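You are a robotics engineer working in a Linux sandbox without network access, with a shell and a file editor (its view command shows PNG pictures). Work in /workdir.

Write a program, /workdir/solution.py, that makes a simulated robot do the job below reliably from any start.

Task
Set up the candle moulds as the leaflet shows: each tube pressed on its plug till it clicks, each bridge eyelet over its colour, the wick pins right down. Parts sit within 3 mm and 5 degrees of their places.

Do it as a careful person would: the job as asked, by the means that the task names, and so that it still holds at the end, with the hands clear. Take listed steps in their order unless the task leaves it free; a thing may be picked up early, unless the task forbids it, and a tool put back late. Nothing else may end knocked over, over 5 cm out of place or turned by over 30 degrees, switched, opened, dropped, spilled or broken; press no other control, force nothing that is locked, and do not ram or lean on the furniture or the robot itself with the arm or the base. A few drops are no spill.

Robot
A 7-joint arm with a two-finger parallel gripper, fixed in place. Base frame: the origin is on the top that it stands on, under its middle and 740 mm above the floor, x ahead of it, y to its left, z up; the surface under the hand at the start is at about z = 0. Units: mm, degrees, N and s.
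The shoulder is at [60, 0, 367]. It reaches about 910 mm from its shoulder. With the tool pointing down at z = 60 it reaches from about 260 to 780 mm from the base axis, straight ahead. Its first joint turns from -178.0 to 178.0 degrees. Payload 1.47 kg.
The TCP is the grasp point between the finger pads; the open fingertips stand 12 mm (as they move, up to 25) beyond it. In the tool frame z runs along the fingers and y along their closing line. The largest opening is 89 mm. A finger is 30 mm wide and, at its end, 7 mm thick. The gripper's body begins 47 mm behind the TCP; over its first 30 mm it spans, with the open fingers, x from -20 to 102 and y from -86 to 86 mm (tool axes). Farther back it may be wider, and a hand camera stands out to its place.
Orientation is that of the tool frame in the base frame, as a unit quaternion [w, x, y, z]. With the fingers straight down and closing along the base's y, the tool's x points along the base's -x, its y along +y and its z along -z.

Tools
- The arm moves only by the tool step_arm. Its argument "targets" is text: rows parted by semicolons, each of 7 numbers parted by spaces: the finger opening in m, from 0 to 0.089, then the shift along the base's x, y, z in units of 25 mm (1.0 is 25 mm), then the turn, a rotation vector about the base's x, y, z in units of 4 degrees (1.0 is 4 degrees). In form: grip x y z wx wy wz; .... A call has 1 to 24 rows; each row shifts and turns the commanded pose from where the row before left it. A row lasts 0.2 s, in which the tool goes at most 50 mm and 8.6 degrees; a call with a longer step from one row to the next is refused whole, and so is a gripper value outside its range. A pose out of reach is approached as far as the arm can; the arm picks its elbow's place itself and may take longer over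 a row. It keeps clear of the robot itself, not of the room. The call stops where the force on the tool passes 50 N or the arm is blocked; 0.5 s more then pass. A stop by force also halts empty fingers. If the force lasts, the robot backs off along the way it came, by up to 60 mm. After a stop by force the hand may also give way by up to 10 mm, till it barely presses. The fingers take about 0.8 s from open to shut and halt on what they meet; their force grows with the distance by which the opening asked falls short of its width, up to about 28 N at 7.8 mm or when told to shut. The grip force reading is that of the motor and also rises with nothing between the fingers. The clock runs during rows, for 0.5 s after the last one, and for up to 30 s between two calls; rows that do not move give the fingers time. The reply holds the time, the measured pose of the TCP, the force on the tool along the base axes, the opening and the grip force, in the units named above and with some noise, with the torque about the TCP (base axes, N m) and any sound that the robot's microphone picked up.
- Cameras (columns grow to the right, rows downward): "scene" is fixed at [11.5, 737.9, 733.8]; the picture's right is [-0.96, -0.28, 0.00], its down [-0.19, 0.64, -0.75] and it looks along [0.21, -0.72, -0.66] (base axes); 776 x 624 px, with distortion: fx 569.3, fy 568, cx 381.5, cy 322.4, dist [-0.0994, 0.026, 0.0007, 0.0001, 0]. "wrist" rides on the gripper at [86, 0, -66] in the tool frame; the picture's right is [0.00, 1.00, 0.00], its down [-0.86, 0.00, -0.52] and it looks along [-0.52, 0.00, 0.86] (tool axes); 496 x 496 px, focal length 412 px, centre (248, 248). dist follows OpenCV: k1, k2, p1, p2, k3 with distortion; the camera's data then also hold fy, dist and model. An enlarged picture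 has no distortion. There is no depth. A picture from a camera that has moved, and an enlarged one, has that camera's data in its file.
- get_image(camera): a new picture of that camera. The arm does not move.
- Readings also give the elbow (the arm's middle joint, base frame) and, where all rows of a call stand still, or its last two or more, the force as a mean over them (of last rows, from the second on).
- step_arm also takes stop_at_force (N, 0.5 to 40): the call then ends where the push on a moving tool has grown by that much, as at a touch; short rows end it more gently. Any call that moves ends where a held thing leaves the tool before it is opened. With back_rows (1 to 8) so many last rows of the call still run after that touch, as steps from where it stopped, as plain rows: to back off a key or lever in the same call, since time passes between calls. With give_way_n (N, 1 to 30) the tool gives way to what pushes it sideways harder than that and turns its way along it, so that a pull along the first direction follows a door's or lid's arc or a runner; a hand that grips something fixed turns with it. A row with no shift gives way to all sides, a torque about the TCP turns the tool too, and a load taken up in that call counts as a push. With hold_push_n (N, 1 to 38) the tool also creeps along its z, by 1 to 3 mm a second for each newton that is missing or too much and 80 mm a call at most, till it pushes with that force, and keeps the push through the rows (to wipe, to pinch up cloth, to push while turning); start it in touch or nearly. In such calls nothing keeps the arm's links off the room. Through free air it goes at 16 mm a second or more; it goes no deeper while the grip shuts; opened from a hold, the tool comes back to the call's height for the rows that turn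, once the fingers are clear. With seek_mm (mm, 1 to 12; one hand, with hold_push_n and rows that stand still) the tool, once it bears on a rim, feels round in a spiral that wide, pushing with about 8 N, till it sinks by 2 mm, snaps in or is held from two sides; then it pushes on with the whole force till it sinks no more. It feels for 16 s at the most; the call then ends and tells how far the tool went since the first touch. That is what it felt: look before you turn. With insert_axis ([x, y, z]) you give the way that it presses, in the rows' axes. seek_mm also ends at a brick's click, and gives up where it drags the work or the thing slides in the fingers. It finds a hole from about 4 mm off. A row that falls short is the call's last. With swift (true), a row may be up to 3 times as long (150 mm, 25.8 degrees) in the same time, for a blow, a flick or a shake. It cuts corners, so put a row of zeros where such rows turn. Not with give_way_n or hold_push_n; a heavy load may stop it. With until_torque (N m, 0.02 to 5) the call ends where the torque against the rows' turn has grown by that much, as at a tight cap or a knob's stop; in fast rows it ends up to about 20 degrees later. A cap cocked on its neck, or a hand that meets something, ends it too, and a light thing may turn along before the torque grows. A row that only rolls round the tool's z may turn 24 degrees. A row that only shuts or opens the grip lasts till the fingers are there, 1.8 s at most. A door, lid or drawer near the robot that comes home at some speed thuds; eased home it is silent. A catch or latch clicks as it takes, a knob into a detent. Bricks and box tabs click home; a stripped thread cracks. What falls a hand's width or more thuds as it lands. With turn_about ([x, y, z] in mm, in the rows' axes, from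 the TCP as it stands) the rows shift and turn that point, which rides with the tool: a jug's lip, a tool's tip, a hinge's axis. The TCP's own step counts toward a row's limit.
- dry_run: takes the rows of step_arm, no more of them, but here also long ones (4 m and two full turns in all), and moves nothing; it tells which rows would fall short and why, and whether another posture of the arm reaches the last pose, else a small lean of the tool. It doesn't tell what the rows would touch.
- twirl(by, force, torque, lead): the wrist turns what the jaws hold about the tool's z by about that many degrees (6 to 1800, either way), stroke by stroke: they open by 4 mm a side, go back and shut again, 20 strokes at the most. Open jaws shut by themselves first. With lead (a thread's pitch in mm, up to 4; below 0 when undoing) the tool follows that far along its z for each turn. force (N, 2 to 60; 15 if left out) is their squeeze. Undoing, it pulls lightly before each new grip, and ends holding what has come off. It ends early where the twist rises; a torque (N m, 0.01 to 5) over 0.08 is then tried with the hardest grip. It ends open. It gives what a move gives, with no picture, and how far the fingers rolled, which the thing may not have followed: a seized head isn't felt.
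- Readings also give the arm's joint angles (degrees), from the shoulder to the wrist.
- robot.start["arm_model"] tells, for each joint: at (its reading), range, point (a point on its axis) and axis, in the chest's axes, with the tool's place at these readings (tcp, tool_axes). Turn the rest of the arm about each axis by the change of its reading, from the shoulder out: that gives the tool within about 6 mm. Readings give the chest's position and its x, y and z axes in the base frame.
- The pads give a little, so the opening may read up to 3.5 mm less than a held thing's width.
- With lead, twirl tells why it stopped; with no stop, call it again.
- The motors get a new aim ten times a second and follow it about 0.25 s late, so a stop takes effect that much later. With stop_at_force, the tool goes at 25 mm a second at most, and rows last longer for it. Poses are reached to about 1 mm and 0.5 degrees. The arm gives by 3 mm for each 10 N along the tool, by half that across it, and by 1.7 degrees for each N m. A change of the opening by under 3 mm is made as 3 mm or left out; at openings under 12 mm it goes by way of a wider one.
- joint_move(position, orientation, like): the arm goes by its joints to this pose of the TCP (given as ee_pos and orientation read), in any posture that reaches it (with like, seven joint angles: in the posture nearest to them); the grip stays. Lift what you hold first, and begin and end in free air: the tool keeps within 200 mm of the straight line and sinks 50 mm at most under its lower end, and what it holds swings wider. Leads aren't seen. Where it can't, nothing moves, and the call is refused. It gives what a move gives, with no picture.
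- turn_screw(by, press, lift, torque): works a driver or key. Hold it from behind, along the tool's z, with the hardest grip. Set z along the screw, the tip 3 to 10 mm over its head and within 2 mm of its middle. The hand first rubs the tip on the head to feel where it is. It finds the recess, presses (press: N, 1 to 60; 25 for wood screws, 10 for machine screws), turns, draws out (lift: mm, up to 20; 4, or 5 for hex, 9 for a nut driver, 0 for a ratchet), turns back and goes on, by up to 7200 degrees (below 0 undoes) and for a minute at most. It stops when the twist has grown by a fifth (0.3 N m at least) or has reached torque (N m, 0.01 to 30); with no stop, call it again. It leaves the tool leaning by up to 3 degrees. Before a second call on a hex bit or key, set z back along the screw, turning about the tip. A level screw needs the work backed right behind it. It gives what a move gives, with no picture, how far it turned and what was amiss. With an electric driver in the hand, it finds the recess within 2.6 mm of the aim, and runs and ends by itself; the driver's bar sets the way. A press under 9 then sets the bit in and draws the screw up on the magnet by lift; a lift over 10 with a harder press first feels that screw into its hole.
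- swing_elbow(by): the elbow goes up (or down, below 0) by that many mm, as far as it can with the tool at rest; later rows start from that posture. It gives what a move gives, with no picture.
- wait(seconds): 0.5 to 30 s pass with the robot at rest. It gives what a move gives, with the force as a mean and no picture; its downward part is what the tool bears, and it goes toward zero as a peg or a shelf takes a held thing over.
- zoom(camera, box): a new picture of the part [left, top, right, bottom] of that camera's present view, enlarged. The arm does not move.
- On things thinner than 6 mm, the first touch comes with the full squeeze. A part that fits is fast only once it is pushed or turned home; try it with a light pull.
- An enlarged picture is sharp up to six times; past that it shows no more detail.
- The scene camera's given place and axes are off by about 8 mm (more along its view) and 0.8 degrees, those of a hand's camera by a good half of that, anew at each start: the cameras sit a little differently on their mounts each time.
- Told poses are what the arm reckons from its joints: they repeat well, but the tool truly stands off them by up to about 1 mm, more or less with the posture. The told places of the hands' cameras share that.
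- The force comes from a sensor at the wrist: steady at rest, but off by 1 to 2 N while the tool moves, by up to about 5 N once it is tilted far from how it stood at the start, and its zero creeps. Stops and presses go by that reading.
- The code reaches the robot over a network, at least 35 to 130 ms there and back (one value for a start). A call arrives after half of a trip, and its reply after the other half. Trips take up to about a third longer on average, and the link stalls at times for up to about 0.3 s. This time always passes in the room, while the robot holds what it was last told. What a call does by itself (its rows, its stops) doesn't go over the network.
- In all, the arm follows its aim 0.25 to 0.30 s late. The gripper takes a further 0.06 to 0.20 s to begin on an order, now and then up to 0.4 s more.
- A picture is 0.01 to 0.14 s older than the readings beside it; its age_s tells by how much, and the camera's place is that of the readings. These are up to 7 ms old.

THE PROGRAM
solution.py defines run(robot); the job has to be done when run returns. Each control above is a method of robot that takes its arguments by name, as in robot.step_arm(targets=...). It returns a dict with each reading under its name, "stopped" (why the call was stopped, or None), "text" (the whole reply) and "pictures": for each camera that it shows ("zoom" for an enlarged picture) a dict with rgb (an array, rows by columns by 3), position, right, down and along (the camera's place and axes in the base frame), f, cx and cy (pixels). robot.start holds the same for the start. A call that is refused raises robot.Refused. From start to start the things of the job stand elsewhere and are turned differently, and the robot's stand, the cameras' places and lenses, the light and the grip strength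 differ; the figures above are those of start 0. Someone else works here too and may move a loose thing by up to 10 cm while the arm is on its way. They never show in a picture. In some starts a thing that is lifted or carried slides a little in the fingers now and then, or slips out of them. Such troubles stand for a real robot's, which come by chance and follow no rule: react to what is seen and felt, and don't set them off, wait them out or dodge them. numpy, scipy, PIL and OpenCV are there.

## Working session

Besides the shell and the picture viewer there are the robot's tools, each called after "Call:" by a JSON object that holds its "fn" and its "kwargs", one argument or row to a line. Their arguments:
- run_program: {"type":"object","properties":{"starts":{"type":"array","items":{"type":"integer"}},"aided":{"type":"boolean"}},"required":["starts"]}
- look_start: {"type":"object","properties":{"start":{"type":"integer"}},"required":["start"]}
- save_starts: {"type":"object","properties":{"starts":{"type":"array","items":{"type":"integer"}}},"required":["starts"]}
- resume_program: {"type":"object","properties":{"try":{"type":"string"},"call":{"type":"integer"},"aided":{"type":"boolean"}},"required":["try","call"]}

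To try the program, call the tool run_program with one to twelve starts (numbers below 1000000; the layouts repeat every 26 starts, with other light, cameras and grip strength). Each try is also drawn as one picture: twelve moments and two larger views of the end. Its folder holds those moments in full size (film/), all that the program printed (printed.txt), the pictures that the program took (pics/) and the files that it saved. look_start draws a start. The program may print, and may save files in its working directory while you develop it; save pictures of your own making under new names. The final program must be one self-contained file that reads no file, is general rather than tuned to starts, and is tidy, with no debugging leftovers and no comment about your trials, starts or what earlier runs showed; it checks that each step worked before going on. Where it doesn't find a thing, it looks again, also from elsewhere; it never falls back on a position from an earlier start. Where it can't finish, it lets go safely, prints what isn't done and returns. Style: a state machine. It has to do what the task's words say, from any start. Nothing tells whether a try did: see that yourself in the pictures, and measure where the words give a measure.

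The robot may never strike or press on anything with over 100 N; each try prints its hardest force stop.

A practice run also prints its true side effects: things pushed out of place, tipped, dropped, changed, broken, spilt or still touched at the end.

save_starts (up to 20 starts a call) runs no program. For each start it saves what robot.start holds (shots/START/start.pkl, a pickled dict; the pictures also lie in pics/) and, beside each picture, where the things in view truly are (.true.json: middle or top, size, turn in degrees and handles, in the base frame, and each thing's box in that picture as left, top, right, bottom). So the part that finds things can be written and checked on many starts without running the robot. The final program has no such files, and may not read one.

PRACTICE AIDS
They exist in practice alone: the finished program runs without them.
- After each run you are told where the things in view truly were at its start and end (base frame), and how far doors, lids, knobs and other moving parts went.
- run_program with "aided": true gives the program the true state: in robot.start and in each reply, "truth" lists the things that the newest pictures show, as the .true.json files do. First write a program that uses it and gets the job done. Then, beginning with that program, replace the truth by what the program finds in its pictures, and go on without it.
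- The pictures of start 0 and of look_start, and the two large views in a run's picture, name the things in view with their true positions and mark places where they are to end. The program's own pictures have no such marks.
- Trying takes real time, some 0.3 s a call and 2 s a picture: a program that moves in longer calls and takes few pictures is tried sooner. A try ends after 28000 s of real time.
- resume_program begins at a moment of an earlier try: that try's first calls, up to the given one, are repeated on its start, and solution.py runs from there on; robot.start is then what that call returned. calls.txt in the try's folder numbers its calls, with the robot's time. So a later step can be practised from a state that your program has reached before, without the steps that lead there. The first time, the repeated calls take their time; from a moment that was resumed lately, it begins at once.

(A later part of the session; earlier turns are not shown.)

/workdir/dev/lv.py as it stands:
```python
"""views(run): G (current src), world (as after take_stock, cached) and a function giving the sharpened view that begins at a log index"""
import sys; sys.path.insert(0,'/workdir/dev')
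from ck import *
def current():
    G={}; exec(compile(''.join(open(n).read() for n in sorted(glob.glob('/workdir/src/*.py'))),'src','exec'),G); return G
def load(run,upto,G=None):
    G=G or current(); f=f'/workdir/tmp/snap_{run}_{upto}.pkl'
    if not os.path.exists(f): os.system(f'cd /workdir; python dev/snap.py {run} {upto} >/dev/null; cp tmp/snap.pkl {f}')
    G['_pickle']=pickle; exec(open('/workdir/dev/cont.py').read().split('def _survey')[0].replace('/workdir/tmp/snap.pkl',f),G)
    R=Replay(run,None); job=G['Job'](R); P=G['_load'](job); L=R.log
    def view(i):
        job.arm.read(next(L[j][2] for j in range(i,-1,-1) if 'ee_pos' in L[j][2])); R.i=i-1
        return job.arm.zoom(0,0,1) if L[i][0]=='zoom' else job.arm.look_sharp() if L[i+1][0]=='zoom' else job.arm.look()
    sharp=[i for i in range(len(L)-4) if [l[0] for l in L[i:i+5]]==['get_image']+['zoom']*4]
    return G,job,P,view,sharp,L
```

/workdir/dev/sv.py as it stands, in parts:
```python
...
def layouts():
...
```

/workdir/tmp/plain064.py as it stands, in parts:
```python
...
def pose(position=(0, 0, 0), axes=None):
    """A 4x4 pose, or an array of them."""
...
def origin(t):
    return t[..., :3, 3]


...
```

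Call:
{"fn": "run_program", "kwargs": {
  "starts": [1057,1058,1059,1060,1061]
}}

```text
start 1057: the program ran to its end; ended at 1223 s after 844 calls; force stops 0; side effects: none; picture: runs/065_start1057/film.png
truly, at the start (base frame, mm): candle mould stand middle [310.0, 233.0, 62.0], turned -95.0 degrees; red mould plug middle [187.0, 424.0, 19.0], turned 160.0 degrees; wick pin middle [257.0, 0.0, 63.0], turned -86.0 degrees; yellow mould plug middle [290.0, 455.0, 19.0], turned -90.0 degrees; wick pin middle [262.0, -60.0, 63.0], turned -86.0 degrees; teal mould plug middle [399.0, 457.0, 19.0], turned 3.0 degrees; wick pin middle [266.0, -120.0, 63.0], turned -86.0 degrees; pin bridge middle [192.0, -64.0, 21.0], turned -86.0 degrees; slim mould tube middle [189.0, 513.0, 24.0], turned -94.0 degrees; middle mould tube middle [290.0, 545.0, 43.0], turned -90.0 degrees; stout mould tube middle [391.0, 560.0, 32.0], turned -137.0 degrees; leaflet middle [542.0, 178.0, 133.0], turned -90.0 degrees; tube board middle [295.0, 500.0, 4.0], turned -90.0 degrees
truly, at the end (base frame, mm): candle mould stand middle [310.0, 233.0, 62.0], turned -95.0 degrees; red mould plug middle [315.0, 303.0, 31.0], turned 155.0 degrees; wick pin middle [314.0, 303.0, 80.0], turned -35.0 degrees; yellow mould plug middle [310.0, 239.0, 31.0], turned -94.0 degrees; wick pin middle [309.0, 240.0, 80.0], turned -95.0 degrees; teal mould plug middle [305.0, 167.0, 31.0], turned 33.0 degrees; wick pin middle [304.0, 167.0, 80.0], turned -80.0 degrees; pin bridge middle [309.0, 233.0, 113.0], turned -95.0 degrees; slim mould tube middle [315.0, 303.0, 69.0], turned 74.0 degrees; middle mould tube middle [310.0, 239.0, 69.0], turned -84.0 degrees; stout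 mould tube middle [305.0, 167.0, 69.0], turned -69.0 degrees; leaflet middle [542.0, 178.0, 133.0], turned -90.0 degrees; pin board middle [227.0, -62.0, 27.0], turned -86.0 degrees; teal t-shirt middle [440.0, -263.0, 30.0], its own corners (two of the hem, then the upper outer ends) [[386.0, -279.0, 1.0], [399.0, -217.0, 1.0], [422.0, -167.0, 1.0], [485.0, -280.0, 1.0]], the middle of its top edge [428.0, -212.0, 33.0], 21% lying open
Setback: the arm stopped on its way: stopped in row 11: the held thing left the tool; the commanded pose is now the measured one
Setback: the arm stopped on its way: stopped in row 10: the held thing left the tool; the commanded pose is now the measured one
The candle moulds are set up.

start 1058: the program ran to its end; ended at 1188 s after 787 calls; force stops 0; side effects: none; picture: runs/065_start1058/film.png
truly, at the start (base frame, mm): candle mould stand middle [275.0, 85.0, 62.0], turned -90.0 degrees; red mould plug middle [119.0, 297.0, 16.0], turned -164.0 degrees; wick pin middle [225.0, -151.0, 63.0], turned -90.0 degrees; yellow mould plug middle [226.0, 264.0, 19.0], turned 152.0 degrees; wick pin middle [225.0, -211.0, 63.0], turned -90.0 degrees; teal mould plug middle [301.0, 302.0, 19.0], turned 95.0 degrees; wick pin middle [225.0, -271.0, 63.0], turned -90.0 degrees; slim mould tube middle [181.0, 377.0, 24.0], turned -75.0 degrees; middle mould tube middle [240.0, 395.0, 43.0], turned -90.0 degrees; stout mould tube middle [315.0, 395.0, 43.0], turned -90.0 degrees; leaflet middle [485.0, 103.0, 133.0], turned -90.0 degrees; tube board middle [245.0, 350.0, 4.0], turned -90.0 degrees
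truly, at the end (base frame, mm): candle mould stand middle [275.0, 85.0, 62.0], turned -90.0 degrees; red mould plug middle [275.0, 155.0, 31.0], turned 105.0 degrees; wick pin middle [275.0, 155.0, 80.0], turned -89.0 degrees; yellow mould plug middle [275.0, 91.0, 31.0], turned 152.0 degrees; wick pin middle [275.0, 90.0, 80.0], turned -90.0 degrees; teal mould plug middle [276.0, 19.0, 31.0], turned 101.0 degrees; wick pin middle [276.0, 18.0, 80.0], turned -89.0 degrees; pin bridge middle [275.0, 85.0, 113.0], turned -89.0 degrees; slim mould tube middle [275.0, 155.0, 69.0], turned 79.0 degrees; middle mould tube middle [275.0, 91.0, 69.0], turned -89.0 degrees; stout mould tube middle [276.0, 19.0, 69.0], turned -89.0 degrees; pin board middle [190.0, -210.0, 27.0], turned -90.0 degrees; leaflet middle [485.0, 103.0, 133.0], turned -90.0 degrees; teal t-shirt middle [390.0, -413.0, 30.0], its own corners (two of the hem, then the upper outer ends) [[336.0, -429.0, 1.0], [349.0, -367.0, 1.0], [372.0, -317.0, 1.0], [435.0, -431.0, 1.0]], the middle of its top edge [378.0, -362.0, 33.0], 21% lying open
Setback: the arm stopped on its way: stopped in row 7: the held thing left the tool; the commanded pose is now the measured one
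The candle moulds are set up.

start 1059: the program ran to its end; ended at 1142 s after 784 calls; force stops 0; side effects: none; picture: runs/065_start1059/film.png
truly, at the start (base frame, mm): candle mould stand middle [322.0, -59.0, 62.0], turned -129.0 degrees; red mould plug middle [358.0, 160.0, 19.0], turned 122.0 degrees; wick pin middle [123.0, -195.0, 63.0], turned -135.0 degrees; yellow mould plug middle [456.0, 117.0, 19.0], turned -135.0 degrees; wick pin middle [80.0, -237.0, 63.0], turned -135.0 degrees; teal mould plug middle [535.0, 27.0, 19.0], turned 29.0 degrees; wick pin middle [38.0, -279.0, 63.0], turned -135.0 degrees; pin bridge middle [32.0, -187.0, 21.0], turned -135.0 degrees; slim mould tube middle [437.0, 236.0, 24.0], turned -107.0 degrees; middle mould tube middle [552.0, 169.0, 28.0], turned -154.0 degrees; stout mould tube middle [586.0, 93.0, 32.0], turned 117.0 degrees; tube board middle [491.0, 145.0, 4.0], turned -135.0 degrees; leaflet middle [491.0, -223.0, 133.0], turned -135.0 degrees
truly, at the end (base frame, mm): candle mould stand middle [322.0, -59.0, 62.0], turned -129.0 degrees; red mould plug middle [367.0, -5.0, 31.0], turned 113.0 degrees; wick pin middle [367.0, -5.0, 80.0], turned -130.0 degrees; yellow mould plug middle [327.0, -54.0, 31.0], turned 5.0 degrees; wick pin middle [327.0, -54.0, 80.0], turned -130.0 degrees; teal mould plug middle [281.0, -110.0, 31.0], turned 34.0 degrees; wick pin middle [281.0, -111.0, 80.0], turned -129.0 degrees; pin bridge middle [323.0, -59.0, 113.0], turned -129.0 degrees; slim mould tube middle [367.0, -5.0, 69.0], turned 62.0 degrees; middle mould tube middle [327.0, -54.0, 69.0], turned -21.0 degrees; stout mould tube middle [281.0, -110.0, 69.0], turned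 114.0 degrees; tube board middle [491.0, 145.0, 4.0], turned -135.0 degrees; leaflet middle [491.0, -223.0, 133.0], turned -135.0 degrees; pin board middle [57.0, -212.0, 27.0], turned -135.0 degrees
Setback: the teal tube is not where it should be
The candle moulds are set up.

start 1060: the program ran to its end; ended at 1161 s after 775 calls; force stops 0; side effects: none; picture: runs/065_start1060/film.png
truly, at the start (base frame, mm): candle mould stand middle [319.0, -57.0, 62.0], turned -142.0 degrees; red mould plug middle [434.0, 164.0, 19.0], turned 150.0 degrees; wick pin middle [123.0, -195.0, 63.0], turned -135.0 degrees; yellow mould plug middle [490.0, 106.0, 19.0], turned -69.0 degrees; wick pin middle [80.0, -237.0, 63.0], turned -135.0 degrees; teal mould plug middle [535.0, 38.0, 19.0], turned -47.0 degrees; wick pin middle [38.0, -279.0, 63.0], turned -135.0 degrees; pin bridge middle [32.0, -187.0, 21.0], turned -135.0 degrees; slim mould tube middle [417.0, 240.0, 24.0], turned -114.0 degrees; middle mould tube middle [522.0, 201.0, 28.0], turned -136.0 degrees; stout mould tube middle [581.0, 139.0, 32.0], turned -137.0 degrees; tube board middle [489.0, 154.0, 4.0], turned -134.0 degrees; leaflet middle [490.0, -217.0, 133.0], turned -136.0 degrees
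truly, at the end (base frame, mm): candle mould stand middle [319.0, -57.0, 62.0], turned -142.0 degrees; red mould plug middle [375.0, -14.0, 31.0], turned 157.0 degrees; wick pin middle [374.0, -14.0, 80.0], turned -129.0 degrees; yellow mould plug middle [323.0, -53.0, 31.0], turned -167.0 degrees; wick pin middle [324.0, -53.0, 80.0], turned -128.0 degrees; teal mould plug middle [266.0, -98.0, 31.0], turned 157.0 degrees; wick pin middle [267.0, -97.0, 80.0], turned -37.0 degrees; pin bridge middle [320.0, -57.0, 113.0], turned -142.0 degrees; slim mould tube middle [375.0, -14.0, 69.0], turned 113.0 degrees; middle mould tube middle [323.0, -53.0, 69.0], turned -63.0 degrees; stout mould tube middle [266.0, -98.0, 69.0], turned -2.0 degrees; tube board middle [489.0, 154.0, 4.0], turned -134.0 degrees; leaflet middle [490.0, -217.0, 133.0], turned -136.0 degrees; pin board middle [57.0, -212.0, 27.0], turned -135.0 degrees
The candle moulds are set up.

start 1061: the program ran to its end; ended at 1166 s after 799 calls; force stops 0; side effects: none; picture: runs/065_start1061/film.png
truly, at the start (base frame, mm): candle mould stand middle [459.0, 73.0, 62.0], turned -69.0 degrees; red mould plug middle [580.0, 254.0, 19.0], turned -168.0 degrees; wick pin middle [241.0, -98.0, 63.0], turned -129.0 degrees; yellow mould plug middle [598.0, 187.0, 19.0], turned -135.0 degrees; teal mould plug middle [683.0, 90.0, 17.0], turned 126.0 degrees; wick pin middle [165.0, -191.0, 63.0], turned -129.0 degrees; pin bridge middle [150.0, -101.0, 21.0], turned -129.0 degrees; slim mould tube middle [608.0, 304.0, 43.0], turned -135.0 degrees; middle mould tube middle [660.0, 218.0, 28.0], turned -145.0 degrees; stout mould tube middle [707.0, 170.0, 32.0],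 turned -29.0 degrees; tube board middle [633.0, 216.0, 4.0], turned -135.0 degrees
truly, at the end (base frame, mm): candle mould stand middle [459.0, 73.0, 62.0], turned -69.0 degrees; red mould plug middle [433.0, 138.0, 31.0], turned -133.0 degrees; wick pin middle [434.0, 138.0, 80.0], turned -38.0 degrees; yellow mould plug middle [457.0, 79.0, 31.0], turned -143.0 degrees; wick pin middle [458.0, 79.0, 80.0], turned -84.0 degrees; teal mould plug middle [483.0, 12.0, 31.0], turned 134.0 degrees; wick pin middle [483.0, 12.0, 80.0], turned -128.0 degrees; pin bridge middle [459.0, 73.0, 113.0], turned -69.0 degrees; slim mould tube middle [433.0, 138.0, 69.0], turned -128.0 degrees; middle mould tube middle [457.0, 79.0, 69.0], turned 3.0 degrees; stout mould tube middle [483.0, 12.0, 69.0], turned 103.0 degrees; tube board middle [633.0, 216.0, 4.0], turned -135.0 degrees; pin board middle [177.0, -123.0, 27.0], turned -129.0 degrees; leaflet middle [568.0, -196.0, 133.0], turned -138.0 degrees
Setback: the fingers did not get the red plug
The candle moulds are set up.
```

```bash
cd /workdir; python - <<'E'
import sys; sys.path.insert(0,'dev')
from sv import *
L=layouts()
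for s in (1055,1061,1062,1063,1064,1065,1066):
    d=L[s%26]; print(s,{n:np.round(origin(d[n]@pose((0,97.5*(n=='leaflet'),0)))[:2]).tolist() for n in ('leaflet','pin board','tube board')})
E
```

```text
1055 {'leaflet': [491.0, -223.0], 'pin board': [57.0, -212.0], 'tube board': [491.0, 145.0]}
1061 {'leaflet': [568.0, -196.0], 'pin board': [177.0, -123.0], 'tube board': [633.0, 216.0]}
1062 {'leaflet': [556.0, -75.0], 'pin board': [235.0, -357.0], 'tube board': [295.0, 200.0]}
1063 {'leaflet': [505.0, -191.0], 'pin board': [179.0, -402.0], 'tube board': [250.0, 157.0]}
1064 {'leaflet': [498.0, -74.0], 'pin board': [190.0, -310.0], 'tube board': [245.0, 250.0]}
1065 {'leaflet': [555.0, 240.0], 'pin board': [219.0, -58.0], 'tube board': [295.0, 500.0]}
1066 {'leaflet': [492.0, 106.0], 'pin board': [190.0, -210.0], 'tube board': [245.0, 350.0]}
```

Call:
{"fn": "run_program", "kwargs": {
  "starts": [1062,1063,1064,1065,1066]
}}

```text
start 1062: the program ran to its end; ended at 1215 s after 813 calls; force stops 0; side effects: none; picture: runs/066_start1062/film.png
truly, at the start (base frame, mm): candle mould stand middle [323.0, -62.0, 62.0], turned -86.0 degrees; red mould plug middle [174.0, 119.0, 17.0], turned -103.0 degrees; wick pin middle [265.0, -296.0, 63.0], turned -85.0 degrees; yellow mould plug middle [281.0, 116.0, 19.0], turned 175.0 degrees; wick pin middle [270.0, -355.0, 63.0], turned -85.0 degrees; teal mould plug middle [398.0, 143.0, 19.0], turned 135.0 degrees; wick pin middle [274.0, -415.0, 63.0], turned -85.0 degrees; pin bridge middle [200.0, -360.0, 21.0], turned -85.0 degrees; slim mould tube middle [237.0, 231.0, 24.0], turned -31.0 degrees; middle mould tube middle [314.0, 181.0, 28.0], turned -106.0 degrees; stout mould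 tube middle [407.0, 231.0, 32.0], turned -60.0 degrees; leaflet middle [556.0, -75.0, 133.0], turned -88.0 degrees; pin board middle [235.0, -357.0, 27.0], turned -85.0 degrees; tube board middle [295.0, 200.0, 4.0], turned -90.0 degrees
truly, at the end (base frame, mm): candle mould stand middle [323.0, -62.0, 62.0], turned -86.0 degrees; red mould plug middle [319.0, 7.0, 31.0], turned 154.0 degrees; wick pin middle [319.0, 7.0, 80.0], turned -87.0 degrees; yellow mould plug middle [323.0, -57.0, 31.0], turned 118.0 degrees; wick pin middle [323.0, -58.0, 80.0], turned -86.0 degrees; teal mould plug middle [328.0, -129.0, 31.0], turned 18.0 degrees; wick pin middle [328.0, -129.0, 80.0], turned -86.0 degrees; pin bridge middle [324.0, -63.0, 113.0], turned -86.0 degrees; slim mould tube middle [319.0, 7.0, 69.0], turned 81.0 degrees; middle mould tube middle [323.0, -57.0, 69.0], turned 44.0 degrees; stout mould tube middle [328.0, -129.0, 69.0], turned -148.0 degrees; tube board middle [295.0, 200.0, 4.0], turned -90.0 degrees; leaflet middle [556.0, -75.0, 133.0], turned -88.0 degrees; purple towel middle [261.0, 471.0, 28.0], its own corners [[201.0, 527.0, 55.0], [168.0, 418.0, 33.0], [318.0, 408.0, 38.0], [352.0, 524.0, 8.0]], 18% lying open; green linen box middle [260.0, 470.0, 35.0], turned -90.0 degrees
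The candle moulds are set up.

start 1063: the program ran to its end; ended at 1152 s after 856 calls; force stops 0; side effects: none; picture: runs/066_start1063/film.png
truly, at the start (base frame, mm): candle mould stand middle [269.0, -94.0, 62.0], turned -89.0 degrees; red mould plug middle [191.0, 116.0, 19.0], turned 176.0 degrees; wick pin middle [210.0, -340.0, 63.0], turned -87.0 degrees; yellow mould plug middle [246.0, 112.0, 19.0], turned -89.0 degrees; wick pin middle [213.0, -400.0, 63.0], turned -87.0 degrees; teal mould plug middle [358.0, 52.0, 16.0], turned 174.0 degrees; wick pin middle [217.0, -460.0, 63.0], turned -87.0 degrees; pin bridge middle [144.0, -404.0, 21.0], turned -87.0 degrees; slim mould tube middle [190.0, 172.0, 24.0], turned -63.0 degrees; middle mould tube middle [244.0, 202.0, 43.0], turned -89.0 degrees; stout mould tube middle [335.0, 141.0, 32.0], turned -84.0 degrees; leaflet middle [505.0, -191.0, 133.0], turned -90.0 degrees
truly, at the end (base frame, mm): candle mould stand middle [269.0, -94.0, 62.0], turned -89.0 degrees; red mould plug middle [268.0, -24.0, 31.0], turned -36.0 degrees; wick pin middle [269.0, -24.0, 80.0], turned -91.0 degrees; yellow mould plug middle [270.0, -88.0, 31.0], turned -88.0 degrees; wick pin middle [270.0, -89.0, 80.0], turned -89.0 degrees; teal mould plug middle [270.0, -159.0, 31.0], turned 46.0 degrees; wick pin middle [271.0, -160.0, 80.0], turned -89.0 degrees; pin bridge middle [270.0, -94.0, 113.0], turned -89.0 degrees; slim mould tube middle [268.0, -24.0, 69.0], turned 102.0 degrees; middle mould tube middle [270.0, -88.0, 69.0], turned 167.0 degrees; stout mould tube middle [270.0, -159.0, 69.0], turned -65.0 degrees; pin board middle [179.0, -402.0, 27.0], turned -87.0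 degrees; leaflet middle [505.0, -191.0, 133.0], turned -90.0 degrees; tube board middle [250.0, 157.0, 4.0], turned -89.0 degrees
Setback: the fingers did not get the teal plug
Setback: the bridge has slid in the fingers
The candle moulds are set up.

start 1064: the program ran to its end; ended at 1242 s after 853 calls; force stops 0; side effects: none; picture: runs/066_start1064/film.png
truly, at the start (base frame, mm): candle mould stand middle [267.0, -12.0, 62.0], turned -104.0 degrees; red mould plug middle [163.0, 166.0, 19.0], turned -177.0 degrees; wick pin middle [224.0, -251.0, 63.0], turned -90.0 degrees; yellow mould plug middle [228.0, 179.0, 19.0], turned 129.0 degrees; wick pin middle [224.0, -311.0, 63.0], turned -90.0 degrees; teal mould plug middle [308.0, 211.0, 19.0], turned 85.0 degrees; wick pin middle [224.0, -371.0, 63.0], turned -90.0 degrees; pin bridge middle [155.0, -310.0, 21.0], turned -90.0 degrees; slim mould tube middle [164.0, 271.0, 24.0], turned -20.0 degrees; middle mould tube middle [240.0, 295.0, 43.0], turned -90.0 degrees; stout mould tube middle [342.0, 306.0, 32.0], turned -120.0 degrees; leaflet middle [498.0, -74.0, 133.0], turned -92.0 degrees; tube board middle [245.0, 250.0, 4.0], turned -90.0 degrees
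truly, at the end (base frame, mm): candle mould stand middle [267.0, -12.0, 62.0], turned -104.0 degrees; red mould plug middle [285.0, 56.0, 31.0], turned -116.0 degrees; wick pin middle [284.0, 56.0, 80.0], turned -89.0 degrees; yellow mould plug middle [268.0, -6.0, 31.0], turned 133.0 degrees; wick pin middle [268.0, -5.0, 80.0], turned 16.0 degrees; teal mould plug middle [251.0, -77.0, 31.0], turned -33.0 degrees; wick pin middle [250.0, -76.0, 80.0], turned -89.0 degrees; pin bridge middle [267.0, -11.0, 113.0], turned -104.0 degrees; slim mould tube middle [285.0, 56.0, 69.0], turned 87.0 degrees; middle mould tube middle [268.0, -6.0, 69.0], turned 154.0 degrees; stout mould tube middle [251.0, -77.0, 69.0], turned -10.0 degrees; pin board middle [190.0, -310.0, 27.0], turned -90.0 degrees; leaflet middle [498.0, -74.0, 133.0], turned -92.0 degrees
Setback: the yellow tube did not go in
Setback: the yellow tube has slid in the fingers
The candle moulds are set up.

start 1065: the program ran to its end; ended at 1169 s after 839 calls; force stops 0; side effects: none; picture: runs/066_start1065/film.png
truly, at the start (base frame, mm): candle mould stand middle [308.0, 241.0, 62.0], turned -2.0 degrees; red mould plug middle [174.0, 432.0, 17.0], turned -162.0 degrees; wick pin middle [245.0, 5.0, 63.0], turned -83.0 degrees; yellow mould plug middle [290.0, 455.0, 19.0], turned -90.0 degrees; wick pin middle [253.0, -54.0, 63.0], turned -83.0 degrees; teal mould plug middle [386.0, 430.0, 19.0], turned 60.0 degrees; wick pin middle [261.0, -114.0, 63.0], turned -83.0 degrees; pin bridge middle [184.0, -62.0, 21.0], turned -83.0 degrees; slim mould tube middle [219.0, 508.0, 24.0], turned 9.0 degrees; middle mould tube middle [272.0, 536.0, 28.0], turned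 -9.0 degrees; stout mould tube middle [527.0, 486.0, 24.0], turned 149.0 degrees; leaflet middle [555.0, 240.0, 133.0], turned -90.0 degrees
truly, at the end (base frame, mm): candle mould stand middle [308.0, 241.0, 62.0], turned -2.0 degrees; red mould plug middle [238.0, 245.0, 31.0], turned 147.0 degrees; wick pin middle [237.0, 244.0, 80.0], turned -77.0 degrees; yellow mould plug middle [301.0, 241.0, 31.0], turned -92.0 degrees; wick pin middle [300.0, 241.0, 80.0], turned -93.0 degrees; teal mould plug middle [374.0, 238.0, 31.0], turned -2.0 degrees; wick pin middle [373.0, 238.0, 80.0], turned -32.0 degrees; pin bridge middle [307.0, 241.0, 113.0], turned -2.0 degrees; slim mould tube middle [238.0, 245.0, 69.0], turned 76.0 degrees; middle mould tube middle [301.0, 241.0, 69.0], turned 93.0 degrees; stout mould tube middle [374.0, 238.0, 69.0], turned 9.0 degrees; pin board middle [219.0, -58.0, 27.0], turned -83.0 degrees; leaflet middle [555.0, 240.0, 133.0], turned -90.0 degrees; teal t-shirt middle [440.0, -263.0, 30.0], its own corners (two of the hem, then the upper outer ends) [[386.0, -279.0, 1.0], [399.0, -217.0, 1.0], [422.0, -167.0, 1.0], [485.0, -280.0, 1.0]], the middle of its top edge [428.0, -212.0, 33.0], 21% lying open
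The candle moulds are set up.

start 1066: the program ran to its end; ended at 1000 s after 688 calls; force stops 0; side effects: none; picture: runs/066_start1066/film.png
truly, at the start (base frame, mm): candle mould stand middle [283.0, 79.0, 62.0], turned -73.0 degrees; red mould plug middle [119.0, 319.0, 16.0], turned -142.0 degrees; wick pin middle [225.0, -151.0, 63.0], turned -90.0 degrees; yellow mould plug middle [243.0, 290.0, 19.0], turned 171.0 degrees; wick pin middle [225.0, -211.0, 63.0], turned -90.0 degrees; teal mould plug middle [315.0, 305.0, 19.0], turned -90.0 degrees; wick pin middle [225.0, -271.0, 63.0], turned -90.0 degrees; slim mould tube middle [179.0, 406.0, 24.0], turned -96.0 degrees; middle mould tube middle [240.0, 395.0, 43.0], turned -90.0 degrees; stout mould tube middle [306.0, 411.0, 32.0], turned -66.0 degrees; pin board middle [190.0, -210.0, 27.0], turned -90.0 degrees; teal t-shirt middle [390.0, -413.0, 30.0], its own corners (two of the hem, then the upper outer ends) [[336.0, -429.0, 1.0], [349.0, -367.0, 1.0], [372.0, -317.0, 1.0], [435.0, -431.0, 1.0]], the middle of its top edge [378.0, -362.0, 33.0], 21% lying open; leaflet middle [492.0, 106.0, 133.0], turned -94.0 degrees
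truly, at the end (base frame, mm): candle mould stand middle [283.0, 79.0, 62.0], turned -73.0 degrees; red mould plug middle [263.0, 146.0, 31.0], turned -53.0 degrees; wick pin middle [264.0, 146.0, 80.0], turned -88.0 degrees; yellow mould plug middle [282.0, 85.0, 31.0], turned 172.0 degrees; wick pin middle [282.0, 84.0, 80.0], turned -89.0 degrees; teal mould plug middle [303.0, 16.0, 31.0], turned -178.0 degrees; wick pin middle [304.0, 16.0, 80.0], turned -88.0 degrees; pin bridge middle [284.0, 79.0, 113.0], turned -73.0 degrees; slim mould tube middle [263.0, 146.0, 69.0], turned 119.0 degrees; middle mould tube middle [282.0, 85.0, 69.0], turned -88.0 degrees; stout mould tube middle [303.0, 16.0, 69.0], turned 117.0 degrees; pin board middle [190.0, -210.0, 27.0], turned -90.0 degrees; leaflet middle [492.0, 106.0, 133.0], turned -94.0 degrees; teal t-shirt middle [390.0, -413.0, 30.0], its own corners (two of the hem, then the upper outer ends) [[336.0, -429.0, 1.0], [349.0, -367.0, 1.0], [372.0, -317.0, 1.0], [435.0, -431.0, 1.0]], the middle of its top edge [378.0, -362.0, 33.0], 21% lying open
Setback: the teal plug has slid in the fingers
The candle moulds are set up.
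```

```bash
cd /workdir && cmp solution.py runs/066_start1066/solution.py && cmp solution.py tmp/plain064.py && echo same && grep -c -i -E "truth|open\(|pickle|imwrite|debug|trial|TODO" solution.py
```

```text
same
0
```

View /workdir/runs/066_start1063/film.png

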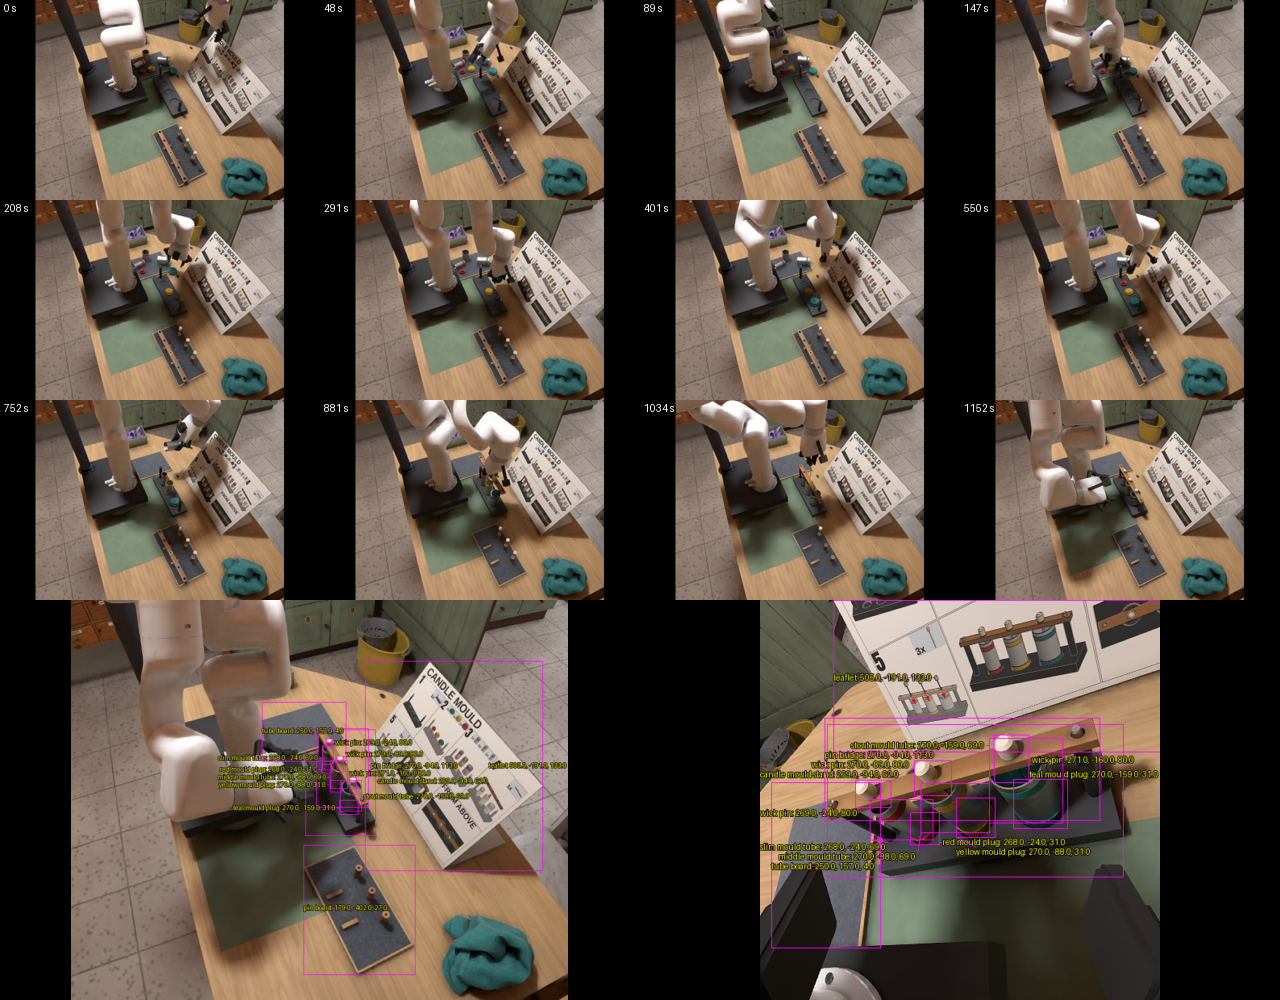

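```bash
cd /workdir && cmp solution.py tmp/plain064.py && echo same && python3 -m py_compile solution.py && wc -l solution.py && sed -n 1,30p solution.py
```

```text
same
2453 solution.py
"""Sets up the candle moulds: plugs, tubes, bridge and wick pins, in the leaflet's order.

Units are mm, degrees and N, in the robot's base frame unless a name says otherwise.
"""
import collections
import contextlib
import copy
import itertools

import cv2
import numpy as np
from scipy import fft, ndimage
from scipy.spatial.transform import Rotation

# ---------------------------------------------------------------- geometry

EX, EY, EZ = np.eye(3)


class Trouble(Exception):
    """A step did not work."""


def norm(v):
    return np.linalg.norm(v, axis=-1)


def unit(v):
    v = np.asarray(v, float)
    return v / np.maximum(norm(v)[..., None], 1e-12)
```

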